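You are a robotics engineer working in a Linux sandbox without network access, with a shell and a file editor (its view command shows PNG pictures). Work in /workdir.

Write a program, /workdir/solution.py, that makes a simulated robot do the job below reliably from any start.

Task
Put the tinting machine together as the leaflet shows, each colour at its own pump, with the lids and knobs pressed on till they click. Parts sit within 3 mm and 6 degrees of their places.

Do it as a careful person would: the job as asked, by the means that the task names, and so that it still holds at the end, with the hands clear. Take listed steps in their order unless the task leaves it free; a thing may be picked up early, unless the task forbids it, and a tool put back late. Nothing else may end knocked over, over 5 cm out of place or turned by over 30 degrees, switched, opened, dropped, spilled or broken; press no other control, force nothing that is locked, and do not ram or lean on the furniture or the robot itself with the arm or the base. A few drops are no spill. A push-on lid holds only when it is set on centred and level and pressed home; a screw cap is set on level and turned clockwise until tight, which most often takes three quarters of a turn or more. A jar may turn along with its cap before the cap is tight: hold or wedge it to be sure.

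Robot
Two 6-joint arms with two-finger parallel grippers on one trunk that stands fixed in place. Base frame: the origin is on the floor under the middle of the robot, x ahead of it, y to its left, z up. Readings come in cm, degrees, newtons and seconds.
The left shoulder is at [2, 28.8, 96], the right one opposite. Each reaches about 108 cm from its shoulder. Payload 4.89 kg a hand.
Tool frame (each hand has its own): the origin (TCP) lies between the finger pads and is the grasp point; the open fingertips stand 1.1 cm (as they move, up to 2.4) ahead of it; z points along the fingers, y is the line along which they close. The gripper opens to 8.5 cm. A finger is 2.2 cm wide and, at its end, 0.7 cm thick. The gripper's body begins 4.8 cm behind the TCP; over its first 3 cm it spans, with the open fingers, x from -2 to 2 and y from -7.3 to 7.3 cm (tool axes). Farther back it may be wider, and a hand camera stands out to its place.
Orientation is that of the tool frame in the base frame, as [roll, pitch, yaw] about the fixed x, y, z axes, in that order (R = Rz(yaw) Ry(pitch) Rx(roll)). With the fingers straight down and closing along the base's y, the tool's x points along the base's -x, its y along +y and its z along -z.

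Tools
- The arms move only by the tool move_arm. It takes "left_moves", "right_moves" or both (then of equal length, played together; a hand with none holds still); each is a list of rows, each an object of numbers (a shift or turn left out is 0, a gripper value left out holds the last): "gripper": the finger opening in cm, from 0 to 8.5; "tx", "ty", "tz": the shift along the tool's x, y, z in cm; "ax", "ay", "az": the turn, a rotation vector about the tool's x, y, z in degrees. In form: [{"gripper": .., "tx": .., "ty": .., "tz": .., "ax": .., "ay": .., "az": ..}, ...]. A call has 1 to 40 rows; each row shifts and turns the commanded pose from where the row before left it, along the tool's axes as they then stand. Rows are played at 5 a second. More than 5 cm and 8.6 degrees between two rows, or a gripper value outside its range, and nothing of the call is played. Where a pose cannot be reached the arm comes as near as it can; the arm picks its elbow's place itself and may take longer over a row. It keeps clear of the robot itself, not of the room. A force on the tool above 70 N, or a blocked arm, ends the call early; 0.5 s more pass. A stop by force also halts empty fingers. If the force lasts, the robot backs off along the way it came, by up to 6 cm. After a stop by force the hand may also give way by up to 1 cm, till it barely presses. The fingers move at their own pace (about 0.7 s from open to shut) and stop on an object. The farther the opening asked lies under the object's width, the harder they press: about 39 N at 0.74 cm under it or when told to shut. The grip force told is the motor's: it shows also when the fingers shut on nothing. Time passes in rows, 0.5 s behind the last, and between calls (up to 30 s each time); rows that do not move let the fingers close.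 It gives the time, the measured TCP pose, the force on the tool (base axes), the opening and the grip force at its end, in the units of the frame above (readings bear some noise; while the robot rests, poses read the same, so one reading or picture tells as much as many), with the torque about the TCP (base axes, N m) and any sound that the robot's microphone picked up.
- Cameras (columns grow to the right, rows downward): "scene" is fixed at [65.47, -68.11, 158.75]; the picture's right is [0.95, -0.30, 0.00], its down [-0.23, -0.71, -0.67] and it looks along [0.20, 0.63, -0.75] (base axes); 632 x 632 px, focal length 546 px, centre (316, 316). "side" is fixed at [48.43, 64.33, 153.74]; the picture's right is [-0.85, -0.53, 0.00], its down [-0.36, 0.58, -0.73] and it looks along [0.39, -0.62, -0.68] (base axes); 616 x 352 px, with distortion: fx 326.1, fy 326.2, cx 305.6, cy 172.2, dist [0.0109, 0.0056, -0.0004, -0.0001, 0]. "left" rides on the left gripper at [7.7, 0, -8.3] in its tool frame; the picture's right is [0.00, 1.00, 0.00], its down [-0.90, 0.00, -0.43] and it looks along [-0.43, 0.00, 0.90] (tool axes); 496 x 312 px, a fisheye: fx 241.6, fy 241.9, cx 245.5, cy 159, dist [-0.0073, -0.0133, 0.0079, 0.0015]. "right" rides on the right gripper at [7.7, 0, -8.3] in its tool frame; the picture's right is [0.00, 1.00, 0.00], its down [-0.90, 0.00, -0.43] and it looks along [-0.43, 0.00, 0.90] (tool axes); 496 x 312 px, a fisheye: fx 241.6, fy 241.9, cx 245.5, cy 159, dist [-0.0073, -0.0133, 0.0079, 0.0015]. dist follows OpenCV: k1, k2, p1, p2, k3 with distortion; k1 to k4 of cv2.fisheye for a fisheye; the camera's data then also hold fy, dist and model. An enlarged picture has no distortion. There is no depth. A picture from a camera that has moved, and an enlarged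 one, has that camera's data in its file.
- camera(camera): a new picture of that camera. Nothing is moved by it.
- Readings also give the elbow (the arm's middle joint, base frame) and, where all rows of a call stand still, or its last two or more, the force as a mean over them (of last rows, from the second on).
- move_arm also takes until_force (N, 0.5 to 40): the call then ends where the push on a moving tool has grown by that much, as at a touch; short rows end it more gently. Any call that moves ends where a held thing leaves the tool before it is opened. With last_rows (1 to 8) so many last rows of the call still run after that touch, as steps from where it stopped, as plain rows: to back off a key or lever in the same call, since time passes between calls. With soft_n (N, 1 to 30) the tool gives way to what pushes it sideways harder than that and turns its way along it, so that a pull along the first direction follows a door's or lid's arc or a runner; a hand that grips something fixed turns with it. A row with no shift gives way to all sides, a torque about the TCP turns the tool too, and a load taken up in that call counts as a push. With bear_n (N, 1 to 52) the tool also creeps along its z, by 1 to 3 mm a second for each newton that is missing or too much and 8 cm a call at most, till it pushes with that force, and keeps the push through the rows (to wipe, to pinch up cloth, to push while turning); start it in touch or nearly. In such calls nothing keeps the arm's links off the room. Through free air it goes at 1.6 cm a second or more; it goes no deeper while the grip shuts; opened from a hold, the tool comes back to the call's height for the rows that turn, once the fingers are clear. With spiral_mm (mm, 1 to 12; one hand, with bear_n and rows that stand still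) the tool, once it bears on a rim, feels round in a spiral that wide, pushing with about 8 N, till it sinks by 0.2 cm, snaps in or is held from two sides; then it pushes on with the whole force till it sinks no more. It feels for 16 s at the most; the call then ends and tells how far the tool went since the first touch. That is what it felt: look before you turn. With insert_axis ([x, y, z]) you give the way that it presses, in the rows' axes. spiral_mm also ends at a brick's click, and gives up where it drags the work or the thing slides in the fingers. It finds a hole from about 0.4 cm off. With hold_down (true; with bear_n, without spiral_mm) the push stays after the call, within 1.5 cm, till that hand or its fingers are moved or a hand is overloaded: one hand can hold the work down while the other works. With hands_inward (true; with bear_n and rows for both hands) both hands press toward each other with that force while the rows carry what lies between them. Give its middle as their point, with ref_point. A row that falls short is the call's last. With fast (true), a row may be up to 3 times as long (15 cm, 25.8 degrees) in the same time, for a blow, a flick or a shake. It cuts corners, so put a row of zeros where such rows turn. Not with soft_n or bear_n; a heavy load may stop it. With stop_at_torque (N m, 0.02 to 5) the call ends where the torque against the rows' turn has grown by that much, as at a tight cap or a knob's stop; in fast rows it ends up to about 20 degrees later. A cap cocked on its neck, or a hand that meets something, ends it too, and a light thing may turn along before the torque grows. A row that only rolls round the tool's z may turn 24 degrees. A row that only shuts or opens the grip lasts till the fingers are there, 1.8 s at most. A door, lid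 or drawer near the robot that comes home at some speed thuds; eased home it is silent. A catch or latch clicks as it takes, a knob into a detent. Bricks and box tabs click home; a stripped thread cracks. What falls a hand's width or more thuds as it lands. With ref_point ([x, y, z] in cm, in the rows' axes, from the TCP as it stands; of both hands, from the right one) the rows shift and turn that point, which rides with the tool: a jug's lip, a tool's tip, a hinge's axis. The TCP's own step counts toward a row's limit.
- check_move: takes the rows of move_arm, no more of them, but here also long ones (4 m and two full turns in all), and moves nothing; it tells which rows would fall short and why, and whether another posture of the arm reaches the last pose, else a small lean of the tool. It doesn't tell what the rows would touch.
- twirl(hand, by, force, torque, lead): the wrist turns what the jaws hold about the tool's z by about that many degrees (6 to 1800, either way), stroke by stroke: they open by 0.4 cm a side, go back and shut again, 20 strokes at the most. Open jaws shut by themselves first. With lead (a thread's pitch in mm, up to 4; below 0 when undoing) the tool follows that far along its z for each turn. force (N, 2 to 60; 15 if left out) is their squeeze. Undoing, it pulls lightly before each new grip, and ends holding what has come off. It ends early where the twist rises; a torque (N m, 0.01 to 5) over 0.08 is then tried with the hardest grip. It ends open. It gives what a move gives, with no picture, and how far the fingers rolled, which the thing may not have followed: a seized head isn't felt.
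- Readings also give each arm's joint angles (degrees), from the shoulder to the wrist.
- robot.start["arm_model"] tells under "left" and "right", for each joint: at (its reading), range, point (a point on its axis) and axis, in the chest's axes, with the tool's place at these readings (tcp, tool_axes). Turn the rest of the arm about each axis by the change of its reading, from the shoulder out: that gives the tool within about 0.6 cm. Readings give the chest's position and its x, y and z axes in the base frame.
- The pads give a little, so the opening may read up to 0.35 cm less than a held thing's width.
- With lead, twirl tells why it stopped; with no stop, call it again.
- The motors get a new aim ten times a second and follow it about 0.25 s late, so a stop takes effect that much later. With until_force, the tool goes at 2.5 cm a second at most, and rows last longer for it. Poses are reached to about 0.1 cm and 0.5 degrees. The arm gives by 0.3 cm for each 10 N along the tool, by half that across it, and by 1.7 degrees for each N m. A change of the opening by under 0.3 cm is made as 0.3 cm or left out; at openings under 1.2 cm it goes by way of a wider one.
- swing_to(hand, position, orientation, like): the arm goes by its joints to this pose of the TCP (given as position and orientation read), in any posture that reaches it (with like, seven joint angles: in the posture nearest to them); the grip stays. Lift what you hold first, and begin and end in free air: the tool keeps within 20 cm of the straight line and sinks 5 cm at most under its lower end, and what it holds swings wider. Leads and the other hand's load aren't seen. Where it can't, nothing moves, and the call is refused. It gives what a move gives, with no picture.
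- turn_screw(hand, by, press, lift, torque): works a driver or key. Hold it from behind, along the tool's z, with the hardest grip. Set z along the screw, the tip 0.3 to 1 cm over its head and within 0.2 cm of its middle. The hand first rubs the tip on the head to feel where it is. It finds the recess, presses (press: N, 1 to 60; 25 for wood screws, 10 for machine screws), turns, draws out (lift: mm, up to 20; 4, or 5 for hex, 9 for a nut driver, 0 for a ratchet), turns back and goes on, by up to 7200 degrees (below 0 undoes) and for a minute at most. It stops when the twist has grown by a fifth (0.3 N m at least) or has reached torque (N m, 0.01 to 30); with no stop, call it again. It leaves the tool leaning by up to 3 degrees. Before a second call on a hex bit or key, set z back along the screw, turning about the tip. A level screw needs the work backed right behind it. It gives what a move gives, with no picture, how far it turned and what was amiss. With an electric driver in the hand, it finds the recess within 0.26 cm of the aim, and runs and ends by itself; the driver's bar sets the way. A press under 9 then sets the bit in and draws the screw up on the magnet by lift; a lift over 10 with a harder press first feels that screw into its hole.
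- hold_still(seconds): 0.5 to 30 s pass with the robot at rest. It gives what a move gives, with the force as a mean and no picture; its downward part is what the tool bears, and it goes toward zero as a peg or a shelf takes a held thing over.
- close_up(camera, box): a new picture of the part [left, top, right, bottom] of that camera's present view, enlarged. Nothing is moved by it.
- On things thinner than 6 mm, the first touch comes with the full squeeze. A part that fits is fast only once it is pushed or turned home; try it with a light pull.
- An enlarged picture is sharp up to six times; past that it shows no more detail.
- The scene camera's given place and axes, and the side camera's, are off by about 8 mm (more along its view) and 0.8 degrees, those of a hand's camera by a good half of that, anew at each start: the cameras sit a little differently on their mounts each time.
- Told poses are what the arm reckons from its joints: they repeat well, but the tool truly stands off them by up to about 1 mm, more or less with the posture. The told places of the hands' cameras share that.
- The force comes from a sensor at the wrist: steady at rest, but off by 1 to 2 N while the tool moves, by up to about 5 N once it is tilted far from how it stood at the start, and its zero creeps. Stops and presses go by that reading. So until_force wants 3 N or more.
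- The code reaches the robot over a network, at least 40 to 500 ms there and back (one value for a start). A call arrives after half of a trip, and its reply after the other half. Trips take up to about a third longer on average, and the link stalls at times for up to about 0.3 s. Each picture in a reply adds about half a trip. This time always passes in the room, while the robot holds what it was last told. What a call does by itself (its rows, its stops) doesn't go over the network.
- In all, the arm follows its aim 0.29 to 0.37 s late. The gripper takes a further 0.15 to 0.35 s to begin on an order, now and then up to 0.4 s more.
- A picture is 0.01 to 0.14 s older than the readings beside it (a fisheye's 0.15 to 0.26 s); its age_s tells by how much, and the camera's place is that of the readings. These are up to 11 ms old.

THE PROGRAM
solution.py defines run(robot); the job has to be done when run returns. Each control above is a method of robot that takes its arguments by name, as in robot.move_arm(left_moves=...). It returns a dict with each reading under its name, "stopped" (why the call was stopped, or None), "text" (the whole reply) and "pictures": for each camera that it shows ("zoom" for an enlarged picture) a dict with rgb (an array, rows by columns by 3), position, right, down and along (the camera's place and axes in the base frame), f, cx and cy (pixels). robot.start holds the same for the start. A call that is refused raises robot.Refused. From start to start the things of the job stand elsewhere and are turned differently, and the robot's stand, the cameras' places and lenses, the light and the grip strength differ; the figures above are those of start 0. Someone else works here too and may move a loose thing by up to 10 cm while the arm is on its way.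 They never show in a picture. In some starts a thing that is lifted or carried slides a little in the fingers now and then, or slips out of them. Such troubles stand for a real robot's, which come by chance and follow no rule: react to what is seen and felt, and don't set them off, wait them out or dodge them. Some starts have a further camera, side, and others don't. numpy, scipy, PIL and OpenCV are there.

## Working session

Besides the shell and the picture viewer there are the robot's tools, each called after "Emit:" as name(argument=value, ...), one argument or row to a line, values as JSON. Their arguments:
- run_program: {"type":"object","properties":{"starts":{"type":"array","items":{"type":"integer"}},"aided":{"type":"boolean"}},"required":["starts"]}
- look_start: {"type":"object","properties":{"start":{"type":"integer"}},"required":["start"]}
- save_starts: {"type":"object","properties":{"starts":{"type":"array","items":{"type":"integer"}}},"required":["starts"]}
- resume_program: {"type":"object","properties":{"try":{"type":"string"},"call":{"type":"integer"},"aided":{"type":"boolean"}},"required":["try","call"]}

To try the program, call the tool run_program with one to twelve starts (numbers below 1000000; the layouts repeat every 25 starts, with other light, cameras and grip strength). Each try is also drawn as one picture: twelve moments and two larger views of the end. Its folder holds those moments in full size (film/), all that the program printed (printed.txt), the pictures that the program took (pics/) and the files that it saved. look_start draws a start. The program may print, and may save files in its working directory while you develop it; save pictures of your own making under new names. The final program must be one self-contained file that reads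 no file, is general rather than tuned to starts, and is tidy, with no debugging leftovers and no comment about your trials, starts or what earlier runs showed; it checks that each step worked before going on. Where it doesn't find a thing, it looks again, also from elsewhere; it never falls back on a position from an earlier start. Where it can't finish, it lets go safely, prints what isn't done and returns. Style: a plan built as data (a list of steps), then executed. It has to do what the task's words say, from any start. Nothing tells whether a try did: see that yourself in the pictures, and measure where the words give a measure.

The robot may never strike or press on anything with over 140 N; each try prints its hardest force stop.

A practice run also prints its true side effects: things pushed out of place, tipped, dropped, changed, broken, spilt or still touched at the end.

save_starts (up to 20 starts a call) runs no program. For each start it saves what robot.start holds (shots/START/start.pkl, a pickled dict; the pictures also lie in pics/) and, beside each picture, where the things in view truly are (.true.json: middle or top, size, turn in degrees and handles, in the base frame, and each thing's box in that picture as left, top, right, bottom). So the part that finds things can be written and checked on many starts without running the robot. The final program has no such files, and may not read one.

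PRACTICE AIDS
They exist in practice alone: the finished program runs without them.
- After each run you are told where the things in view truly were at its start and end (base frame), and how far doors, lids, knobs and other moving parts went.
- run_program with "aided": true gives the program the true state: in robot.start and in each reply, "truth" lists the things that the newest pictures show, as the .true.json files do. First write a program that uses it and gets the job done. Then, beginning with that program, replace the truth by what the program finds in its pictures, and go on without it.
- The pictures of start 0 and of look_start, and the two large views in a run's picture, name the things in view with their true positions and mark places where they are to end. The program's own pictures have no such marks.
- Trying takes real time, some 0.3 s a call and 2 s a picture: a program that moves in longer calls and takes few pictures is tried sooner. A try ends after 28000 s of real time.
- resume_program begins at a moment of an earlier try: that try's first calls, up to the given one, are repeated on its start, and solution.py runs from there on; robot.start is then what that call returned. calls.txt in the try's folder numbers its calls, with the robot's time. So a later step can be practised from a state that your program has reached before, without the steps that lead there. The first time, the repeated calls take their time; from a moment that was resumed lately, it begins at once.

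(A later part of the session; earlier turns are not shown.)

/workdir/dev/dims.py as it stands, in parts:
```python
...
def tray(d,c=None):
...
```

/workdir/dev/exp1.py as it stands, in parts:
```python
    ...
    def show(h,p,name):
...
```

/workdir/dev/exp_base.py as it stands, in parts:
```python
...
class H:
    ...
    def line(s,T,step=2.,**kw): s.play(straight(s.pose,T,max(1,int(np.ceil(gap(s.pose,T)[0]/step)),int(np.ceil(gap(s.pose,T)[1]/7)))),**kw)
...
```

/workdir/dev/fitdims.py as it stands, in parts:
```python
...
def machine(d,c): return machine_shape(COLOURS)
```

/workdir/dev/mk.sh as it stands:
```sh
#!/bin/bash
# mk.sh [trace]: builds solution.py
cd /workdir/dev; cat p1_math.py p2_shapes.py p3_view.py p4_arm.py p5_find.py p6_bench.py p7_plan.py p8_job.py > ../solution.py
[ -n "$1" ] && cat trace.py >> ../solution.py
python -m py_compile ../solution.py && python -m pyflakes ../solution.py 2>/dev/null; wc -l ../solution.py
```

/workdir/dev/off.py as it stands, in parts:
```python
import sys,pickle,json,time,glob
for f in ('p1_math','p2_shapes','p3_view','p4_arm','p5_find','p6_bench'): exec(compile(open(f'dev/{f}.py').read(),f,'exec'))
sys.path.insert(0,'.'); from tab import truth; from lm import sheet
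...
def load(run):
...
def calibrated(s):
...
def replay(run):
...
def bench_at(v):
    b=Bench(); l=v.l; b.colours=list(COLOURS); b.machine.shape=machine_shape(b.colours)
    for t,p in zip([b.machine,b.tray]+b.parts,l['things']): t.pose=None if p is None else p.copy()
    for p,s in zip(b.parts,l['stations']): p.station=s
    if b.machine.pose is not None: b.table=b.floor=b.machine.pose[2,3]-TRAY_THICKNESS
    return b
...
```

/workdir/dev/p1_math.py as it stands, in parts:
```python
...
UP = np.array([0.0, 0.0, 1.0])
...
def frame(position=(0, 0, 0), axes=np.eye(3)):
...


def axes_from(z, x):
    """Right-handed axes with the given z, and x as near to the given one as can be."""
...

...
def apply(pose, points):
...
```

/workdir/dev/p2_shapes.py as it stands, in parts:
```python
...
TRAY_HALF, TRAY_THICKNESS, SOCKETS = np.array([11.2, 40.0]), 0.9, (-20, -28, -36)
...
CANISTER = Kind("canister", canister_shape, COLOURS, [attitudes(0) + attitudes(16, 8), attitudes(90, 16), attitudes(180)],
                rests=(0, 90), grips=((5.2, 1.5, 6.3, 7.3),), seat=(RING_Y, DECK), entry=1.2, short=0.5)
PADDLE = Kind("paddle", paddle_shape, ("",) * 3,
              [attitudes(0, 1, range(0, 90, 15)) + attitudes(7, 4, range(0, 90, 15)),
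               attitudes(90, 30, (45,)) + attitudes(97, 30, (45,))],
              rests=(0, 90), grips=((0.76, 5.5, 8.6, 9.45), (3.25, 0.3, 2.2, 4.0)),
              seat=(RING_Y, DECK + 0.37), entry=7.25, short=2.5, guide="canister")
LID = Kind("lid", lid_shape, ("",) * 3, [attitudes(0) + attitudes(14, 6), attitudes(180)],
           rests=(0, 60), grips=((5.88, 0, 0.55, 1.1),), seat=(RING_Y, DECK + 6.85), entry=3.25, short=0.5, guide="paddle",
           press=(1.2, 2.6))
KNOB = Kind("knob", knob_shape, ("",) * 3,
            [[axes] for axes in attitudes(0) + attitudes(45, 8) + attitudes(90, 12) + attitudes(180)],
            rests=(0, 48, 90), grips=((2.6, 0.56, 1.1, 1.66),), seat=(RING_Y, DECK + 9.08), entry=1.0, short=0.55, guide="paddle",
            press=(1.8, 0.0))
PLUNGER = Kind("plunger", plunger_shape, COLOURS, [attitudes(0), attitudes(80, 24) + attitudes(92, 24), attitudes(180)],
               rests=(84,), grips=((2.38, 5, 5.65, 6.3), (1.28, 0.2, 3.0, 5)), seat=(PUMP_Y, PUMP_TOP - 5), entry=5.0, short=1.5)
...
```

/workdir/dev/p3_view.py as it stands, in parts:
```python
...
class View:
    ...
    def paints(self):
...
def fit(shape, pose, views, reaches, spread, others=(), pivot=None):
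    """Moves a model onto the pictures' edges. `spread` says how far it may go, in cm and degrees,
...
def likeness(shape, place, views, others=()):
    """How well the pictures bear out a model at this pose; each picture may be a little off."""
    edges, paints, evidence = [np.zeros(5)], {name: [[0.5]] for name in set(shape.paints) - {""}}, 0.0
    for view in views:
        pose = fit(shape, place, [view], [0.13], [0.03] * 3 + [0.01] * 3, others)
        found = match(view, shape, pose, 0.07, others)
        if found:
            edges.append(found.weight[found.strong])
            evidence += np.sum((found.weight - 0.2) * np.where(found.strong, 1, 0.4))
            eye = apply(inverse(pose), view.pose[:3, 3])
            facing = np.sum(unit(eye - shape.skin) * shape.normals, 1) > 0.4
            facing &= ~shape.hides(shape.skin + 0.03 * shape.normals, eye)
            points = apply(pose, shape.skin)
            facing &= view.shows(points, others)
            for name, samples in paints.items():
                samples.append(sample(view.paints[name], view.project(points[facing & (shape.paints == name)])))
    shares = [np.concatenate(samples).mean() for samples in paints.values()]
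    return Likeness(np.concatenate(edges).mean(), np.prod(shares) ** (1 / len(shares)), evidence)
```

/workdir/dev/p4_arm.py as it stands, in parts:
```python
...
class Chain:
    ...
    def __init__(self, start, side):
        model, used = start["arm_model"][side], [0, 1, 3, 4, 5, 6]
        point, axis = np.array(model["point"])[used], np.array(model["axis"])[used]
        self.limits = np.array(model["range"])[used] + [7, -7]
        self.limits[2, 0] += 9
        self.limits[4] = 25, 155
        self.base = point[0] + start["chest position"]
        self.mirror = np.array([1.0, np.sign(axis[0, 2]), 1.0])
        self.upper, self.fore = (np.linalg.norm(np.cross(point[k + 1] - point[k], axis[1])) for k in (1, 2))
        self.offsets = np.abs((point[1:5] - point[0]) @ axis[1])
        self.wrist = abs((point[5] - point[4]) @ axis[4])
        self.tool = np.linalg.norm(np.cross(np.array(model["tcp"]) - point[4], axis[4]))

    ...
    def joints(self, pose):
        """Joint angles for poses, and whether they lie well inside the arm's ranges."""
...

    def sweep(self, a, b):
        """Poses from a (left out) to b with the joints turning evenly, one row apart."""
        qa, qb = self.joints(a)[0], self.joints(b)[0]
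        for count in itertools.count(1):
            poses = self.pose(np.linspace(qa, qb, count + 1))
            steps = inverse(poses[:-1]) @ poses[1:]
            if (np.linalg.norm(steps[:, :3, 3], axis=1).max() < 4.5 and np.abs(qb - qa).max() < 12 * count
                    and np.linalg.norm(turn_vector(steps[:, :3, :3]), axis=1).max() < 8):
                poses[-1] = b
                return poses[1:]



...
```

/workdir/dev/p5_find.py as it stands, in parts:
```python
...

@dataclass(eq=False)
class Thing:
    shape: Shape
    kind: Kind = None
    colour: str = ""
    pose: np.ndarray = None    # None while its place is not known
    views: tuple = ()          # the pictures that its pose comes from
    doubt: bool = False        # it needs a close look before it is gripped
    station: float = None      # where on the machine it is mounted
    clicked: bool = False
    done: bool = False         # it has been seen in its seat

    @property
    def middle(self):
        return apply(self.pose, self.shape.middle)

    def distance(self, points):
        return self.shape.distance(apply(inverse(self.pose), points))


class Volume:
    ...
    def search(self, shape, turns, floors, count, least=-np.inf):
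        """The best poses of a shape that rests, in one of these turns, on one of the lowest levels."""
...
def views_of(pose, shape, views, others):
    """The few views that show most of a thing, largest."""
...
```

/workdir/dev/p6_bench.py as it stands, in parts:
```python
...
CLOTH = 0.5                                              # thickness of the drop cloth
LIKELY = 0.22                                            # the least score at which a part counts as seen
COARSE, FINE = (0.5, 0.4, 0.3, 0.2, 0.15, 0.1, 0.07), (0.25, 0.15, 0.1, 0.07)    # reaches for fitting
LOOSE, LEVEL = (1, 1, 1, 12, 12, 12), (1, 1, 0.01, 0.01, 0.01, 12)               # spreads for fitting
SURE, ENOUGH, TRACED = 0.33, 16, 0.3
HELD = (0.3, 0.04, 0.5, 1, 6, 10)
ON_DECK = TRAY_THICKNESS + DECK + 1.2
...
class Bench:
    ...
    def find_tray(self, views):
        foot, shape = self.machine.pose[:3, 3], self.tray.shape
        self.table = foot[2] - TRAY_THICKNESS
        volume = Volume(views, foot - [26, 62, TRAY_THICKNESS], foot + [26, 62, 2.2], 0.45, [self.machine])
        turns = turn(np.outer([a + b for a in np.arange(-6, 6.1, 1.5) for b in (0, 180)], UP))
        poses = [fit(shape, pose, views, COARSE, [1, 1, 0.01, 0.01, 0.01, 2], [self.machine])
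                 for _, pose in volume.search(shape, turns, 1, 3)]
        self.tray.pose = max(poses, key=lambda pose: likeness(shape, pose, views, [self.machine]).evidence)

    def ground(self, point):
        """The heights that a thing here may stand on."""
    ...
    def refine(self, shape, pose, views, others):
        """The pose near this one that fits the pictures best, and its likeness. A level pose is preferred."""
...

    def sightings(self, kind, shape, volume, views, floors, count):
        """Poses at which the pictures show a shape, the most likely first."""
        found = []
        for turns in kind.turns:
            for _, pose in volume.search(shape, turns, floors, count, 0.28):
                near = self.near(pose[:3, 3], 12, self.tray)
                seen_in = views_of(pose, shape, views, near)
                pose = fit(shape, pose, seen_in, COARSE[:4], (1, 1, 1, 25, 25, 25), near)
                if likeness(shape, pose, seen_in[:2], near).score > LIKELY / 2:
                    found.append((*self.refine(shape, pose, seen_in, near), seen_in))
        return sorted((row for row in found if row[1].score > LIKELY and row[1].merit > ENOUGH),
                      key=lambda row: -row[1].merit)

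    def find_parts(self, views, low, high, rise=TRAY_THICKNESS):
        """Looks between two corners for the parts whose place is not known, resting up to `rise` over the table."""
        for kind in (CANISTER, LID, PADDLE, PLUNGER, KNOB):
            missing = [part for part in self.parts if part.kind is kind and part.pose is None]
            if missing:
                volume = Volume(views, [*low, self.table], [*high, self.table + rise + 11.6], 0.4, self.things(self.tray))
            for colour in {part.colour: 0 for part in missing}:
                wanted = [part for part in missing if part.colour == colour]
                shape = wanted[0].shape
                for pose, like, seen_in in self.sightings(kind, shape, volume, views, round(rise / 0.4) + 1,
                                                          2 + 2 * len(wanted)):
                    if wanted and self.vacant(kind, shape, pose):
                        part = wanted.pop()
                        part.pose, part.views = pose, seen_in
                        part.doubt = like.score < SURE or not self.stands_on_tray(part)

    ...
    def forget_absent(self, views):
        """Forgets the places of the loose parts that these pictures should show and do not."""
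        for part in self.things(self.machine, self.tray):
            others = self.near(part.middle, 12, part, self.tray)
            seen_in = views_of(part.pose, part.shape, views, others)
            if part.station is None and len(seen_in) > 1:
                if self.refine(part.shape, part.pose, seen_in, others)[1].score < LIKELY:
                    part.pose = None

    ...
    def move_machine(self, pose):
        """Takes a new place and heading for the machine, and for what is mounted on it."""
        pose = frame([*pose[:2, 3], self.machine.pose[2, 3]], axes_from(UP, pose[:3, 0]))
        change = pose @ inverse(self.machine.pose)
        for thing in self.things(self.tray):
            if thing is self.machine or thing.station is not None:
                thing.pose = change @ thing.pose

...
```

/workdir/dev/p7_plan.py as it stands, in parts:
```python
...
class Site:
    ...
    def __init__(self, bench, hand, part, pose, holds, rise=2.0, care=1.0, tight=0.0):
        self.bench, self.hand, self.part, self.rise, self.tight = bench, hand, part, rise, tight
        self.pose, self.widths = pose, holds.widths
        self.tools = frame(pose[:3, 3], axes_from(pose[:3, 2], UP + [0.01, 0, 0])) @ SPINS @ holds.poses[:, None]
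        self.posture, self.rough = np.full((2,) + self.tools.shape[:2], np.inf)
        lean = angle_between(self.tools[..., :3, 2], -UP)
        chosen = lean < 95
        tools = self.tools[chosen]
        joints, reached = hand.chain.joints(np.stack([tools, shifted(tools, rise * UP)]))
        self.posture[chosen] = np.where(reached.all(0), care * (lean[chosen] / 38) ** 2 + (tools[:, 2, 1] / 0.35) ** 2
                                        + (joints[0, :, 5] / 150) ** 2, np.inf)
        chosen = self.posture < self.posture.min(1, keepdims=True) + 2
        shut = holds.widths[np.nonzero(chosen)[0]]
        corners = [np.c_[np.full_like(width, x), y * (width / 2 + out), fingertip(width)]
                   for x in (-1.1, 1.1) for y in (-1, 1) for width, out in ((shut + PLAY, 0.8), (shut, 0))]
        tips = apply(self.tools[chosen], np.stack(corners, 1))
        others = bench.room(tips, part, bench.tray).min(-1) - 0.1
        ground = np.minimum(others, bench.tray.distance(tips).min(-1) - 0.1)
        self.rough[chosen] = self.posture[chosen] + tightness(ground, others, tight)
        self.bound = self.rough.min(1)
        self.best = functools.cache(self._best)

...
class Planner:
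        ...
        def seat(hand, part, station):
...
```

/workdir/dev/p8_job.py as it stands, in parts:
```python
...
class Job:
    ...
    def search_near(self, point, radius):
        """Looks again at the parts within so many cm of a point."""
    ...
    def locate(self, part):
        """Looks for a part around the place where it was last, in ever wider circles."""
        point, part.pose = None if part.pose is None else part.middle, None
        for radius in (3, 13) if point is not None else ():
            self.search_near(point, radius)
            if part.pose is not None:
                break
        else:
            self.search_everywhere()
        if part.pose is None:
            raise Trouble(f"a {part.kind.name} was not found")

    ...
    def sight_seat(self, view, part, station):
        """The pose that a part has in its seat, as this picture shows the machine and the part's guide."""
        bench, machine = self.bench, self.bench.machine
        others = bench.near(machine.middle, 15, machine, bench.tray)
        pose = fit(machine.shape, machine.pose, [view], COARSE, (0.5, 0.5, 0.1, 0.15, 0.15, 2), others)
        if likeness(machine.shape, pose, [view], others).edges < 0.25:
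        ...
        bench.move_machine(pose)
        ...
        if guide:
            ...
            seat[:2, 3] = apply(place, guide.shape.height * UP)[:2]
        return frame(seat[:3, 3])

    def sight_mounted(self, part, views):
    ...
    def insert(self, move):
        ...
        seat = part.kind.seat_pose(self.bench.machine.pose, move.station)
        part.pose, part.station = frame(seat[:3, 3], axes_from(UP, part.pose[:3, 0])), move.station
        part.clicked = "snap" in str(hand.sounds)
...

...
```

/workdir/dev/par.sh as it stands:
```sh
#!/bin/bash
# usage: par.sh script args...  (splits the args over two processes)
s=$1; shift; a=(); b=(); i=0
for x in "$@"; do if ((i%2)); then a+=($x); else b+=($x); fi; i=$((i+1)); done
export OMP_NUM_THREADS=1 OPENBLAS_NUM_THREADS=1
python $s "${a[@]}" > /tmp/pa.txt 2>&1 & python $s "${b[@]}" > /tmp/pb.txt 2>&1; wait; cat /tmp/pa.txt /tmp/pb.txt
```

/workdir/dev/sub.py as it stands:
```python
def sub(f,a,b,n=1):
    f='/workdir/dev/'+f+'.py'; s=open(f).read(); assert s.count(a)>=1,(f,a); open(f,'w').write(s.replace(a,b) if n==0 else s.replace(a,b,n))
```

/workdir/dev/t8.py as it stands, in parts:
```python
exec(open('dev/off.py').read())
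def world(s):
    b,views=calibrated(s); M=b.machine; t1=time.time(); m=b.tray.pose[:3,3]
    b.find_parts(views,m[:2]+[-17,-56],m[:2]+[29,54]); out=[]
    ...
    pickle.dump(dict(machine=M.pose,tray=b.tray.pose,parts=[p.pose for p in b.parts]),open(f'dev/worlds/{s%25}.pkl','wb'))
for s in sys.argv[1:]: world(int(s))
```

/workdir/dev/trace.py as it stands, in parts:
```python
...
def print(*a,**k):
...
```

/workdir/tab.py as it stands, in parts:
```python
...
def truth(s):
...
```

```bash
cd /workdir; cat > dev/t25.py <<'EOF'
import pickle,glob,numpy as np,cv2
R=[r for f in glob.glob('/tmp/fp_*') for r in pickle.load(open(f,'rb'))]
print([r[:3] for r in R if r[3]=='M'])
ims=[]
for k in('canister','lid','paddle','plunger','knob'):
    im=np.full((400,380,3),255,np.uint8); cv2.putText(im,k,(10,390),0,.6,(0,0,0))
    for g in np.arange(0,1,.1): cv2.line(im,(int(g*450),0),(int(g*450),400),(220,)*3); cv2.line(im,(0,int(400-g*390)),(400,int(400-g*390)),(220,)*3)
    for r in R:
        if r[1]==k and r[3]!='M': cv2.circle(im,(int(r[4]*450),int(400-r[5]*390)),1+r[7]//2+(r[7]>0),((255,0,0) if r[2]=='blue' else (0,160,0)) if r[3]=='T' else (0,0,255),1)
    ims.append(im)
    F=sorted([r for r in R if r[1]==k and r[3]=='F'],key=lambda r:-r[4]*r[5])[:4]; T=sorted([r for r in R if r[1]==k and r[3]=='T'],key=lambda r:r[4]*r[5])[:3]
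    print(k,'F',[f'{r[0]} {r[2][:1]} e{r[4]:.2f} p{r[5]:.2f} v{r[6]:.0f} n{r[7]}' for r in F],'\n   T',[f'{r[0]} {r[2][:1]} e{r[4]:.2f} p{r[5]:.2f} v{r[6]:.0f} n{r[7]}' for r in T])
cv2.imwrite('/tmp/show.png',np.hstack(ims))
EOF
python3 dev/t25.py
```

```text
[('4', 'plunger', 'blue')]
canister F ['3 b e0.28 p0.99 v25 n4', '014_start7 b e0.27 p0.99 v21 n4', '2 b e0.27 p0.98 v20 n4', '014_start7 b e0.25 p0.98 v13 n4'] 
   T ['014_start21 b e0.39 p0.73 v147 n4', '4 y e0.39 p0.95 v120 n4', '4 b e0.39 p0.99 v153 n4']
lid F [] 
   T ['5  e0.44 p0.99 v125 n4', '5  e0.46 p0.98 v126 n4', '4  e0.46 p0.99 v152 n4']
paddle F ['9  e0.25 p0.87 v14 n4', '4  e0.29 p0.58 v9 n1', '1  e0.20 p0.82 v3 n1', '014_start8  e0.20 p0.55 v1 n2'] 
   T ['014_start21  e0.48 p0.72 v134 n4', '0  e0.38 p0.94 v79 n4', '5  e0.39 p0.93 v67 n4']
plunger F ['14 b e0.32 p0.83 v31 n4', '14 b e0.39 p0.66 v15 n1', '014_start7 b e0.34 p0.50 v15 n4', '014_start7 b e0.27 p0.47 v11 n4'] 
   T ['014_start6 r e0.50 p0.75 v99 n4', '014_start21 r e0.51 p0.74 v115 n4', '2 y e0.49 p0.83 v98 n4']
knob F ['3  e0.44 p0.88 v29 n2', '3  e0.44 p0.87 v29 n2', '3  e0.44 p0.87 v24 n2', '14  e0.40 p0.93 v11 n1'] 
   T ['10  e0.41 p0.97 v36 n3', '4  e0.45 p0.97 v60 n4', '2  e0.47 p0.99 v59 n4']
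```

View /tmp/show.png

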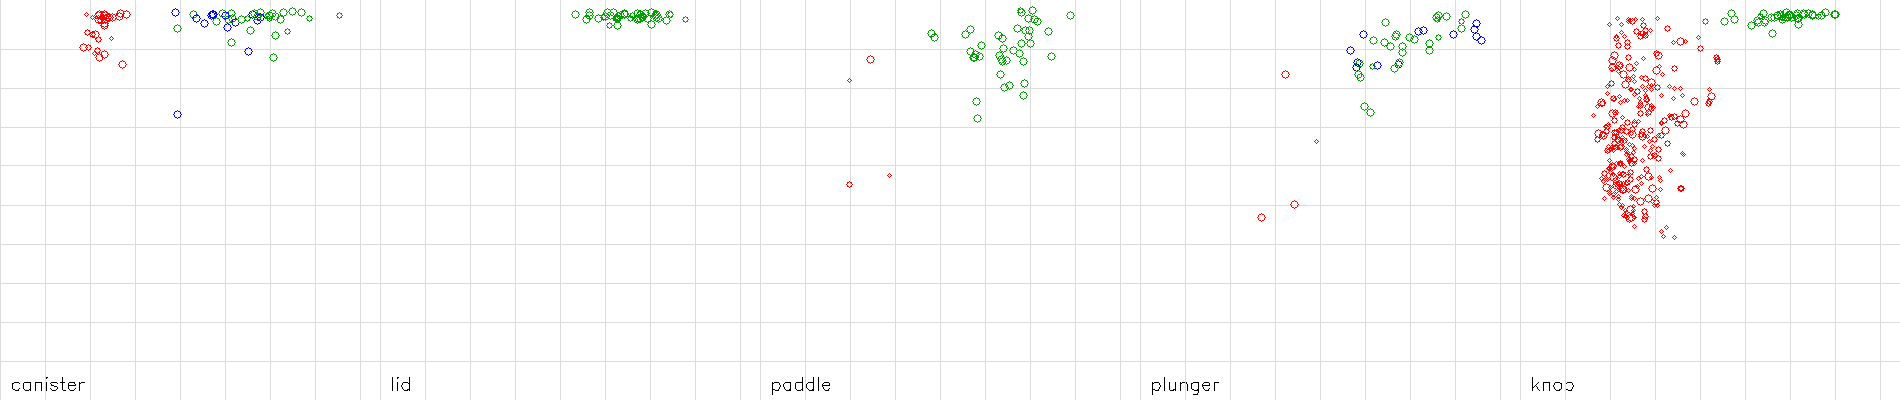

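```bash
cd /workdir; python3 - <<'EOF'
exec(open('dev/sub.py').read())
sub('p3_view','''    shares = [np.concatenate(samples).mean() for samples in paints.values()]
''','''    shares = [min(np.concatenate(samples).mean() / USUAL_SHARE.get(name, 0.7), 1) for name, samples in paints.items()]
''')
sub('p3_view','''@dataclass
class Likeness:''','''USUAL_SHARE = {"white": 0.5, "grey": 0.97}    # shade and sheen hide the rest of a paint


@dataclass
class Likeness:''')
sub('p6_bench',"LIKELY = 0.22   ","LIKELY = 0.32   ")
sub('p6_bench',"SURE, ENOUGH, TRACED = 0.33, 16, 0.3","SURE, ENOUGH, TRACED = 0.42, 18, 0.3")
sub('p6_bench','''    def sightings(self, kind, shape, volume, views, floors, count):
        """Poses at which the pictures show a shape, the most likely first."""
        found = []
        for turns in kind.turns:
            for _, pose in volume.search(shape, turns, floors, count, 0.28):
                near = self.near(pose[:3, 3], 12, self.tray)
                seen_in = views_of(pose, shape, views, near)
                pose = fit(shape, pose, seen_in, COARSE[:4], (1, 1, 1, 25, 25, 25), near)
                if likeness(shape, pose, seen_in[:2], near).score > LIKELY / 2:
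                    found.append((*self.refine(shape, pose, seen_in, near), seen_in))
''','''    def sightings(self, shape, guesses, views):
        """Poses near these guesses at which the pictures show a shape, the most likely first."""
        found = []
        for pose in guesses:
            near = self.near(pose[:3, 3], 12, self.tray)
            seen_in = views_of(pose, shape, views, near)
            pose = fit(shape, pose, seen_in, COARSE[:4], (1, 1, 1, 25, 25, 25), near)
            if likeness(shape, pose, seen_in[:2], near).score > LIKELY / 2:
                found.append((*self.refine(shape, pose, seen_in, near), seen_in))
''')
sub('p6_bench','''                for pose, like, seen_in in self.sightings(kind, shape, volume, views, round(rise / 0.4) + 1,
                                                          2 + 2 * len(wanted)):
''','''                guesses = [part.last for part in wanted if part.last is not None] + [
                    pose for turns in kind.turns
                    for _, pose in volume.search(shape, turns, round(rise / 0.4) + 1, 2 + 2 * len(wanted), 0.25)]
                for pose, like, seen_in in self.sightings(shape, guesses, views):
''')
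sub('p5_find','''    views: tuple = () ''','''    last: np.ndarray = None    # where it was before that
    views: tuple = () ''')
sub('p5_find','''    def distance(self, points):''','''    def forget(self):
        if self.pose is not None:
            self.last, self.pose = self.pose, None

    def distance(self, points):''')
sub('p6_bench','''.score < LIKELY:
                    part.pose = None''','''.score < LIKELY:
                    part.forget()''')
sub('p8_job','''        point, part.pose = None if part.pose is None else part.middle, None
        for radius in (3, 13) if point is not None else ():
            self.search_near(point, radius)
''','''        part.forget()
        for radius in (3, 13) if part.last is not None else ():
            self.search_near(apply(part.last, part.shape.middle), radius)
''')
sub('p6_bench','''        self.table = foot[2] - TRAY_THICKNESS
        volume''','''        volume''')
sub('p6_bench',"[1, 1, 0.01, 0.01, 0.01, 2], [self.machine])","[1, 1, 0.25, 0.01, 0.01, 2], [self.machine])")
sub('p6_bench','''views, [self.machine]).evidence)
''','''views, [self.machine]).evidence)
        self.table = self.tray.pose[2, 3] - TRAY_THICKNESS
''')
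sub('p6_bench',"axes_from(UP, pose[:3, 0]))\n        change","axes_from(self.machine.pose[:3, 2], pose[:3, 0]))\n        change")
sub('p8_job',"        return frame(seat[:3, 3])\n","        return seat\n")
sub('p8_job',"frame(seat[:3, 3], axes_from(UP, part.pose[:3, 0]))","frame(seat[:3, 3], axes_from(seat[:3, 2], part.pose[:3, 0]))")
sub('p4_arm','''[used] + [7, -7]
        self.limits[2, 0] += 9
''','''[used] + [5, -5]
        self.limits[2, 0] += 5
''')
sub('p4_arm','''    def sweep(self''','''    def strain(self, q):
        """A cost for joint angles near the ends of their ranges; a stretched elbow counts most."""
        margin = np.maximum(np.minimum(q - self.limits[:, 0], self.limits[:, 1] - q), 0)
        return 4 * np.exp(-margin / [4, 4, 9, 4, 4, 6]).sum(-1) + (q[..., 5] / 150) ** 2

    def sweep(self''')
sub('p7_plan',"+ (joints[0, :, 5] / 150) ** 2, np.inf)","+ hand.chain.strain(joints).max(0), np.inf)")
EOF
sed -i 's/b.table=b.floor=b.machine.pose\[2,3\]-TRAY_THICKNESS/b.table=b.floor=(b.machine if b.tray.pose is None else b.tray).pose[2,3]-TRAY_THICKNESS/' dev/off.py
cat > dev/t26.py <<'EOF'
exec(open('dev/off.py').read())
V=replay('runs/014_start21')
for k in (83,86):
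    b=bench_at(V[k]); p=b.parts[14]; p.last=None; pt=np.array([83.9,-9.5]); r=3 if k==83 else 13
    b.find_parts(V[k:k+3],pt-r-5,pt+r+5,rise=ON_DECK); print(p.pose is not None and p.middle)
    o=b.near(np.array([84,-9.5,83]),12,p,b.tray); print(b.refine(p.shape,frame([83.85,-9.5,80]),V[k:k+3],o)[1])
b,views=calibrated(4); print([t for t in truth(4) if 'blue plunger' in t['name']])
EOF
python3 dev/t26.py; sed -i 's/in (0,1,2,3,4,5,6,7,8/in (0,1,2,3,4,5,6,7,8/' dev/t8.py; sed -i 's/    b,views=calibrated(s); M=b.machine; t1/    b,views,s=world_of(s); M=b.machine; t1/; s/world(int(s))/world(s)/' dev/t8.py; dev/mk.sh t
```

```text
False
Likeness(edges=np.float64(0.6559763855729374), paint=np.float64(0.873996992468867), evidence=np.float64(120.91494814064093))
[83.87 -9.52 83.31]
Likeness(edges=np.float64(0.4894167417494384), paint=np.float64(0.817286775660087), evidence=np.float64(70.88715683700289))
[{'name': 'blue plunger', 'centre': [81.0, -8.3, 81.3], 'size': [2.4, 2.4, 6.6], 'yaw': -97.0, 'tilt': 78, 'foot_top_z': [79.0, 83.6]}]
1778 ../solution.py
```

```bash
cd /workdir; python3 - <<'EOF'
exec(open('dev/sub.py').read())
sub('p6_bench',"2 + 2 * len(wanted), 0.25)]","2 + 2 * len(wanted), least)]")
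sub('p6_bench','''        for kind in (CANISTER, LID, PADDLE, PLUNGER, KNOB):
''','''        least = 0.25 if np.prod(high - low) > 2000 else 0.12
        for kind in (CANISTER, LID, PADDLE, PLUNGER, KNOB):
''')
EOF
dev/mk.sh t; (dev/par.sh dev/t8.py 0 1 2 3 4 5 9 10 11 12 13 14 15 16 17 18 19 20 22 23 24 014_start21 014_start8 014_start6 014_start7 > /tmp/t8.out 2>&1 &)
```

```text
1779 ../solution.py
```

Emit:
run_program(
  starts=[106,100,101,110,119,102],
  aided=true,
)

```text
start 106: the program ran to its end; ended at 1025 s after 416 calls; force stops 0; side effects: none; picture: runs/015_start106/film.png
truly, at the start (base frame, cm): tinting machine middle [76.9, 10.2, 84.9], turned 175.0 degrees; red canister middle [83.0, 26.7, 84.8], turned 75.0 degrees; stirring paddle middle [78.1, -2.3, 85.7], turned -176.0 degrees; red plunger middle [75.8, -29.5, 83.3], turned -31.0 degrees; yellow canister middle [64.0, 23.4, 84.7], turned 11.0 degrees; stirring paddle middle [84.7, -11.3, 85.5], turned 153.0 degrees; yellow plunger middle [63.2, -22.8, 84.2], turned 121.0 degrees; blue canister middle [83.6, 38.5, 84.8], turned -177.0 degrees; stirring paddle middle [67.9, -16.9, 85.7], turned -180.0 degrees; blue plunger middle [69.6, -10.7, 84.2], turned -121.0 degrees; canister lid middle [68.7, 48.8, 81.6], turned 95.0 degrees; grey stirrer knob middle [60.6, -10.1, 81.8], turned -131.0 degrees; canister lid middle [66.8, 39.6, 81.6], turned -90.0 degrees; grey stirrer knob middle [60.6, -16.5, 81.8], turned 109.0 degrees; canister lid middle [66.8, 30.8, 81.6], turned -90.0 degrees; grey stirrer knob middle [64.8, -27.7, 81.8], turned -118.0 degrees
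truly, at the end (base frame, cm): tinting machine middle [76.9, 10.2, 84.9], turned 175.0 degrees; red canister middle [85.7, 6.2, 87.1], turned 36.0 degrees; stirring paddle middle [76.7, 7.0, 88.7], turned -165.0 degrees; red plunger middle [86.2, 12.5, 87.2], turned -21.0 degrees; yellow canister middle [76.7, 7.0, 87.2], turned -28.0 degrees; stirring paddle middle [67.8, 7.9, 88.7], turned -180.0 degrees; yellow plunger middle [77.2, 13.3, 87.3], turned -169.0 degrees; blue canister middle [67.7, 7.8, 87.3], turned 123.0 degrees; stirring paddle middle [85.7, 6.2, 88.6], turned -160.0 degrees; blue plunger middle [68.3, 14.1, 87.4], turned -91.0 degrees; canister lid middle [67.8, 7.8, 91.1], turned 55.0 degrees; grey stirrer knob middle [67.8, 7.9, 93.5], turned -120.0 degrees; canister lid middle [85.7, 6.2, 91.0], turned -111.0 degrees; grey stirrer knob middle [85.8, 6.2, 93.4], turned 148.0 degrees; canister lid middle [76.7, 7.0, 91.1], turned -110.0 degrees; grey stirrer knob middle [76.7, 7.0, 93.4], turned -167.0 degrees
done 15 troubles 0 pics 87 real 1754s cpu 119s

start 100: the program did not end by itself; ended at 315 s after 128 calls; force stops 0; side effects: none; picture: runs/015_start100/film.png
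truly, at the start (base frame, cm): tinting machine middle [81.6, -3.0, 85.0], turned -90.0 degrees; red canister middle [86.6, 21.0, 84.7], turned -73.0 degrees; stirring paddle middle [97.9, -17.8, 82.1], turned -90.0 degrees; red plunger middle [90.7, -41.1, 84.2], turned -120.0 degrees; yellow canister middle [87.1, 33.2, 84.7], turned -90.0 degrees; stirring paddle middle [94.8, -12.0, 81.9], turned 163.0 degrees; yellow plunger middle [82.9, -42.2, 84.2], turned -156.0 degrees; blue canister middle [92.8, 12.1, 84.8], turned -85.0 degrees; stirring paddle middle [97.9, -33.7, 82.9], turned -92.0 degrees; blue plunger middle [71.5, -14.8, 84.2], turned -161.0 degrees; canister lid middle [76.5, 38.6, 81.3], turned -144.0 degrees; grey stirrer knob middle [70.7, -22.6, 81.8], turned -84.0 degrees; canister lid middle [73.2, 25.6, 81.6], turned -162.0 degrees; grey stirrer knob middle [76.3, -30.3, 81.8], turned -25.0 degrees; canister lid middle [76.8, 15.8, 81.6], turned -90.0 degrees; grey stirrer knob middle [72.4, -35.4, 81.8], turned 45.0 degrees
truly, at the end (base frame, cm): tinting machine middle [81.6, -3.0, 85.0], turned -90.0 degrees; red canister middle [84.8, 6.0, 87.3], turned -102.0 degrees; stirring paddle middle [97.9, -17.8, 82.1], turned -90.0 degrees; red plunger middle [90.7, -41.1, 84.2], turned -120.0 degrees; yellow canister middle [84.7, -3.0, 87.3], turned -119.0 degrees; stirring paddle middle [94.8, -12.0, 81.9], turned 163.0 degrees; yellow plunger middle [82.9, -42.2, 84.2], turned -156.0 degrees; blue canister middle [84.7, -12.0, 87.3], turned -131.0 degrees; stirring paddle middle [97.9, -33.7, 82.9], turned -92.0 degrees; blue plunger middle [71.5, -14.8, 84.2], turned -161.0 degrees; canister lid middle [76.5, 38.6, 81.3], turned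 -144.0 degrees; grey stirrer knob middle [70.7, -22.6, 81.8], turned -84.0 degrees; canister lid middle [73.2, 25.6, 81.6], turned -162.0 degrees; grey stirrer knob middle [76.3, -30.3, 81.8], turned -25.0 degrees; canister lid middle [76.8, 15.8, 81.6], turned -90.0 degrees; grey stirrer knob middle [72.4, -35.4, 81.8], turned 45.0 degrees

start 101: the program ran to its end; ended at 884 s after 403 calls; force stops 0; side effects: none; picture: runs/015_start101/film.png
truly, at the start (base frame, cm): tinting machine middle [66.6, 2.0, 85.0], turned -90.0 degrees; red canister middle [70.5, 30.2, 84.7], turned -74.0 degrees; stirring paddle middle [79.9, -13.9, 85.5], turned -157.0 degrees; red plunger middle [77.1, -6.2, 84.2], turned 47.0 degrees; yellow canister middle [71.3, 44.2, 84.3], turned 127.0 degrees; stirring paddle middle [74.9, -25.5, 85.7], turned 14.0 degrees; yellow plunger middle [56.8, -41.3, 81.0], turned 20.0 degrees; blue canister middle [79.5, 28.6, 84.8], turned -97.0 degrees; stirring paddle middle [72.0, -34.2, 85.7], turned 73.0 degrees; blue plunger middle [78.9, -32.5, 83.3], turned 71.0 degrees; canister lid middle [59.6, 42.9, 81.4], turned -127.0 degrees; grey stirrer knob middle [61.3, -19.9, 81.8], turned -179.0 degrees; canister lid middle [61.8, 29.6, 81.6], turned -90.0 degrees; grey stirrer knob middle [56.3, -24.9, 81.8], turned 139.0 degrees; canister lid middle [61.9, 22.4, 81.6], turned -179.0 degrees; grey stirrer knob middle [62.8, -32.2, 81.8], turned 140.0 degrees
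truly, at the end (base frame, cm): tinting machine middle [66.6, 2.0, 85.0], turned -90.0 degrees; red canister middle [69.9, 11.0, 87.3], turned -107.0 degrees; stirring paddle middle [69.9, -6.9, 88.7], turned -135.0 degrees; red plunger middle [63.4, 11.0, 87.4], turned 64.0 degrees; yellow canister middle [69.8, 2.0, 87.3], turned 32.0 degrees; stirring paddle middle [69.9, 2.1, 88.7], turned 42.0 degrees; yellow plunger middle [56.8, -41.3, 81.0], turned 20.0 degrees; blue canister middle [69.9, -7.0, 87.3], turned -140.0 degrees; stirring paddle middle [69.9, 11.1, 88.7], turned 120.0 degrees; blue plunger middle [63.4, -7.0, 87.4], turned 69.0 degrees; canister lid middle [69.9, 11.0, 91.1], turned 148.0 degrees; grey stirrer knob middle [69.9, -6.9, 93.5], turned -172.0 degrees; canister lid middle [69.8, 2.0, 91.1], turned -63.0 degrees; grey stirrer knob middle [69.9, 11.1, 93.5], turned 166.0 degrees; canister lid middle [69.9, -7.0, 91.1], turned 157.0 degrees; grey stirrer knob middle [69.9, 2.1, 93.5], turned 167.0 degrees
done 14 troubles 7 pics 84 real 1553s cpu 114s

start 110: the program ran to its end; ended at 935 s after 411 calls; force stops 0; side effects: none; picture: runs/015_start110/film.png
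truly, at the start (base frame, cm): tinting machine middle [86.5, 1.1, 84.9], turned 165.0 degrees; red canister middle [83.1, 26.1, 84.7], turned -99.0 degrees; stirring paddle middle [90.1, -14.2, 85.7], turned -171.0 degrees; red plunger middle [73.9, -31.5, 84.2], turned -78.0 degrees; yellow canister middle [92.1, 39.1, 84.7], turned 30.0 degrees; stirring paddle middle [88.4, -26.0, 85.7], turned -45.0 degrees; yellow plunger middle [70.6, -37.6, 84.2], turned -91.0 degrees; blue canister middle [93.5, 16.4, 84.8], turned -95.0 degrees; stirring paddle middle [94.0, -34.3, 85.8], turned 99.0 degrees; blue plunger middle [82.6, -36.0, 84.2], turned -13.0 degrees; canister lid middle [78.5, 40.3, 81.6], turned -33.0 degrees; grey stirrer knob middle [77.8, -13.6, 81.8], turned 139.0 degrees; canister lid middle [73.9, 30.9, 81.6], turned 121.0 degrees; grey stirrer knob middle [71.3, -26.6, 81.8], turned -9.0 degrees; canister lid middle [81.5, 17.2, 81.6], turned -129.0 degrees; grey stirrer knob middle [74.9, -39.8, 81.3], turned 174.0 degrees
truly, at the end (base frame, cm): tinting machine middle [86.5, 1.1, 84.9], turned 165.0 degrees; red canister middle [94.5, -4.2, 87.1], turned -138.0 degrees; stirring paddle middle [77.0, 0.3, 88.7], turned -157.0 degrees; red plunger middle [96.0, 1.9, 87.2], turned -74.0 degrees; yellow canister middle [85.8, -1.9, 87.2], turned -37.0 degrees; stirring paddle middle [94.5, -4.2, 88.6], turned -22.0 degrees; yellow plunger middle [87.3, 4.2, 87.3], turned -18.0 degrees; blue canister middle [77.1, 0.3, 87.3], turned -136.0 degrees; stirring paddle middle [85.9, -1.9, 88.7], turned 120.0 degrees; blue plunger middle [78.6, 6.5, 87.4], turned 60.0 degrees; canister lid middle [85.8, -1.9, 91.1], turned -70.0 degrees; grey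 stirrer knob middle [85.9, -1.9, 93.4], turned 153.0 degrees; canister lid middle [77.1, 0.3, 91.1], turned 104.0 degrees; grey stirrer knob middle [94.6, -4.2, 93.4], turned 24.0 degrees; canister lid middle [94.5, -4.2, 91.0], turned -156.0 degrees; grey stirrer knob middle [77.1, 0.3, 93.5], turned -155.0 degrees
done 15 troubles 1 pics 88 real 1630s cpu 112s

start 119: the program ran to its end; ended at 1136 s after 460 calls; force stops 0; side effects: none; picture: runs/015_start119/film.png
truly, at the start (base frame, cm): tinting machine middle [81.6, -3.7, 85.0], turned -89.0 degrees; red canister middle [84.2, 23.7, 84.7], turned -2.0 degrees; stirring paddle middle [97.4, -9.9, 82.1], turned 161.0 degrees; red plunger middle [92.2, -42.7, 84.2], turned 51.0 degrees; yellow canister middle [91.5, 33.9, 84.7], turned 126.0 degrees; stirring paddle middle [88.7, -31.6, 85.7], turned -44.0 degrees; yellow plunger middle [90.2, -23.6, 84.2], turned -90.0 degrees; blue canister middle [86.9, 15.8, 84.7], turned -89.0 degrees; stirring paddle middle [85.2, -40.7, 85.7], turned -23.0 degrees; blue plunger middle [71.0, -28.0, 84.2], turned -85.0 degrees; canister lid middle [77.1, 36.8, 81.5], turned -104.0 degrees; grey stirrer knob middle [71.2, -22.9, 81.8], turned -74.0 degrees; canister lid middle [76.5, 23.9, 81.6], turned -89.0 degrees; grey stirrer knob middle [76.2, -29.9, 81.8], turned -122.0 degrees; canister lid middle [76.6, 15.1, 81.6], turned -89.0 degrees; grey stirrer knob middle [76.3, -47.0, 80.9], turned 44.0 degrees
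truly, at the end (base frame, cm): tinting machine middle [81.6, -3.7, 85.0], turned -89.0 degrees; red canister middle [84.8, 5.4, 87.3], turned 2.0 degrees; stirring paddle middle [85.0, -12.6, 88.7], turned 151.0 degrees; red plunger middle [78.4, 5.3, 87.4], turned 86.0 degrees; yellow canister middle [84.9, -3.6, 87.3], turned 83.0 degrees; stirring paddle middle [84.9, -3.7, 88.7], turned -16.0 degrees; yellow plunger middle [78.4, -3.7, 87.4], turned -74.0 degrees; blue canister middle [85.0, -12.6, 87.3], turned -104.0 degrees; stirring paddle middle [84.8, 5.5, 88.7], turned 14.0 degrees; blue plunger middle [78.5, -12.7, 87.4], turned -79.0 degrees; canister lid middle [84.8, 5.4, 91.1], turned 170.0 degrees; grey stirrer knob middle [84.8, 5.5, 93.5], turned -8.0 degrees; canister lid middle [85.0, -12.6, 91.1], turned -124.0 degrees; grey stirrer knob middle [84.9, -3.7, 93.5], turned -88.0 degrees; canister lid middle [84.9, -3.6, 91.1], turned -124.0 degrees; grey stirrer knob middle [85.0, -12.6, 93.5], turned 175.0 degrees
done 15 troubles 0 pics 96 real 1893s cpu 142s

start 102: the program did not end by itself; ended at 735 s after 338 calls; force stops 0; side effects: none; picture: runs/015_start102/film.png
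truly, at the start (base frame, cm): tinting machine middle [78.5, -7.8, 85.0], turned 92.0 degrees; red canister middle [81.9, 18.7, 84.7], turned 66.0 degrees; stirring paddle middle [74.9, -27.7, 85.7], turned -26.0 degrees; red plunger middle [64.0, -21.3, 84.2], turned 23.0 degrees; yellow canister middle [83.7, 28.9, 84.6], turned 119.0 degrees; stirring paddle middle [78.4, -36.0, 85.7], turned -45.0 degrees; yellow plunger middle [83.9, -45.7, 83.3], turned 62.0 degrees; blue canister middle [77.1, 11.4, 84.7], turned -90.0 degrees; stirring paddle middle [88.5, -21.7, 82.1], turned 161.0 degrees; blue plunger middle [63.9, -11.7, 84.2], turned 172.0 degrees; canister lid middle [69.2, 31.7, 81.6], turned 157.0 degrees; grey stirrer knob middle [66.5, -32.6, 81.8], turned -35.0 degrees; canister lid middle [64.4, 20.3, 81.6], turned 86.0 degrees; grey stirrer knob middle [66.0, -39.5, 81.8], turned -171.0 degrees; canister lid middle [64.6, 9.8, 81.6], turned -157.0 degrees; grey stirrer knob middle [70.6, -49.6, 81.2], turned 69.0 degrees
truly, at the end (base frame, cm): tinting machine middle [78.5, -7.8, 85.0], turned 92.0 degrees; red canister middle [75.7, -16.9, 87.3], turned 36.0 degrees; stirring paddle middle [75.8, -16.8, 88.7], turned -18.0 degrees; red plunger middle [64.0, -21.3, 84.2], turned 23.0 degrees; yellow canister middle [75.4, -7.9, 87.3], turned 83.0 degrees; stirring paddle middle [75.4, -7.9, 88.7], turned -16.0 degrees; yellow plunger middle [83.9, -45.7, 83.3], turned 62.0 degrees; blue canister middle [75.0, 1.1, 87.3], turned -122.0 degrees; stirring paddle middle [75.0, 1.0, 88.7], turned 23.0 degrees; blue plunger middle [63.9, -11.7, 84.2], turned 172.0 degrees; canister lid middle [75.0, 1.1, 91.1], turned 146.0 degrees; grey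 stirrer knob middle [75.4, -7.9, 93.5], turned -17.0 degrees; canister lid middle [75.4, -7.9, 91.1], turned 65.0 degrees; grey stirrer knob middle [75.8, -16.8, 93.5], turned -152.0 degrees; canister lid middle [75.7, -16.9, 91.1], turned -179.0 degrees; grey stirrer knob middle [70.6, -49.6, 81.2], turned 69.0 degrees
```

```bash
cd /workdir; cat /tmp/t8.out | cut -c1-150 | grep -v "doubts [0-9]* $"; for s in 100 102; do ls runs/015_start$s; tail -5 runs/015_start$s/trace.txt | cut -c1-170; tail -3 runs/015_start$s/calls.txt | cut -c1-200; cat runs/015_start$s/printed.txt | tail -5; done; grep -h "TROUBLE" runs/015_start101/trace.txt runs/015_start110/trace.txt | cut -c1-120; grep -h "pick.*\(t[6-9][0-9]\|t1[0-9][0-9]\|None\)" runs/015_*/trace.txt
```

```text
23 36s doubts 7  paddle t90 d0.19 dt-6 n4?
4 25s doubts 9 red canister t0 d0.40 dt0 n4? | MISSING blue plunger
13 24s doubts 9  paddle t7 d0.30 dt-0 n4?
24 31s doubts 8  knob t0 d0.45 dt1 n2? |  knob t0 d0.39 dt3 n4?
calls.txt
film
film.png
pics
printed.txt
solution.py
trace.txt
 288.9    located [ 94.77 -12.09  81.99] err [-0.03 -0.09  0.09] tilt 89.7/90 pic 35
 288.9   locate paddle [ 97.93 -17.81  82.36]
 301.3    located [ 97.88 -17.78  82.26] err [-0.02  0.02  0.16] tilt 89.7/90 pic 38
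 301.3   locate paddle [ 97.91 -33.69  83.19]
 313.5    located [ 97.9  -33.71  83.05] err [-0.   -0.01  0.15] tilt 89.4/90 pic 41
126 310.8 s close_up
127 313.5 s move_arm
128 314.0 s close_up
calls.txt
film
film.png
pics
printed.txt
solution.py
trace.txt
 699.3    seat moved [ 0.07 -0.12  0.01]
 711.5        move_arm {'until_force': 6} STOP stopped in row 7 (right hand): the force on the tool changed by as muc heard None F [-0.2, 1.3, 0.9] at [75.37, -7.98, 95.5
 711.5    short 0.09 {'search': False} F [-0.2  1.3  0.9] lateral [0.01 0.02]
 722.1        move_arm {'until_force': 4} STOP stopped in row 10 (right hand): the force on the tool changed by as mu heard None F [0.2, 0.1, 1.2] at [75.9, -7.68, 97.11]
 725.5        move_arm {'until_force': 36} STOP None heard snap F [-1.5, 0.4, 23.7] at [76.06, -7.56, 96.94]
336 722.1 s move_arm
337 725.5 s move_arm
338 734.4 s move_arm
 855.8 TROUBLE mount plunger 3 of 3: no clear way for the hand
 860.0 TROUBLE mount plunger 3 of 3: no clear way for the hand
 863.5 TROUBLE mount plunger 3 of 3: no clear way for the hand
 867.1 TROUBLE mount plunger 3 of 3: no clear way for the hand
 870.7 TROUBLE mount plunger 3 of 3: no clear way for the hand
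 874.3 TROUBLE mount plunger 3 of 3: no clear way for the hand
 883.8 TROUBLE Not done: mount plunger 3 of 3; take the hands away
 120.8 TROUBLE mount canister 1 of 3: the part is not where it was
 855.8 pick yellow plunger [ 56.8 -41.4  81. ] t84 right cost 8.7 w2.38 th40 lean44 station 0.0
 860.0 pick yellow plunger [ 56.8 -41.4  81. ] t84 right cost 8.7 w2.38 th40 lean44 station 0.0
 863.5 pick yellow plunger [ 56.8 -41.4  81. ] t84 right cost 8.7 w2.38 th40 lean44 station 0.0
 867.1 pick yellow plunger [ 56.8 -41.4  81. ] t84 right cost 8.7 w2.38 th40 lean44 station 0.0
 870.7 pick yellow plunger [ 56.8 -41.4  81. ] t84 right cost 8.7 w2.38 th40 lean44 station 0.0
 874.3 pick yellow plunger [ 56.8 -41.4  81. ] t84 right cost 8.7 w2.38 th40 lean44 station 0.0
 309.6 pick paddle [ 88.5 -21.7  82.1] t90 right cost 13.2 w3.25 th90 lean1 station None
 368.7 pick paddle [73.1 15.8 82.5] t90 left cost 6.9 w0.76 th40 lean50 station 9.0
 699.1 pick knob [ 74.9 -39.8  81.2] t91 right cost 6.9 w2.6 th50 lean41 station 9.0
 336.4 pick paddle [97.4 -9.8 82.3] t90 right cost 17.7 w0.76 th-110 lean22 station None
 399.7 pick paddle [ 87.9 -36.1  82.7] t90 right cost 7.8 w0.76 th40 lean50 station 9.0
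 843.6 pick knob [ 76.4 -47.   81.1] t180 right cost 20.7 w2.6 th130 lean50 station None
 896.0 pick knob [ 75.6 -35.8  82.3] t90 right cost 5.9 w2.6 th50 lean40 station 9.0
```

```bash
cd /workdir; free -m; cat /sys/fs/cgroup/memory.max /sys/fs/cgroup/memory.peak /sys/fs/cgroup/memory.events 2>/dev/null; dmesg 2>/dev/null | tail -5; df -h /workdir | tail -1; du -sh runs; ls -la --time-style=full-iso runs/015_start10[02]/ | cut -c30-; cat runs/015_start100/printed.txt; python3 -c "
import pickle;L=pickle.load(open('runs/015_start106/log.pkl','rb'));print({l['rgb'].shape for l in L})"
```

```text
               total        used        free      shared  buff/cache   available
Mem:            3987         348        3621          13         243        3638
Swap:              0           0           0
/dev/vda        252G  3.8G   78G   5% /
2.2G	runs


4096 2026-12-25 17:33:02.327793738 +0000 .
4096 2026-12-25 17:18:56.499762823 +0000 ..
2533 1970-01-01 00:00:00.000000000 +0000 calls.txt
4096 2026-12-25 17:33:02.303793737 +0000 film
7041 1970-01-01 00:00:00.000000000 +0000 film.png
4096 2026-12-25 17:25:47.614145470 +0000 pics
   0 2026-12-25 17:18:11.339761173 +0000 printed.txt
2928 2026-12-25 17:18:10.696686754 +0000 solution.py
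2586 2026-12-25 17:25:49.035777901 +0000 trace.txt



4096 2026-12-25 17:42:12.511813846 +0000 .
4096 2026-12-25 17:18:56.499762823 +0000 ..
6941 1970-01-01 00:00:00.000000000 +0000 calls.txt
4096 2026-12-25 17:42:12.483813845 +0000 film
7881 1970-01-01 00:00:00.000000000 +0000 film.png
4096 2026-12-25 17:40:55.295811024 +0000 pics
   0 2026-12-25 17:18:54.913025459 +0000 printed.txt
2928 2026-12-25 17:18:54.309317525 +0000 solution.py
0827 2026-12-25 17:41:22.575812021 +0000 trace.txt
{(496, 496, 3)}
```

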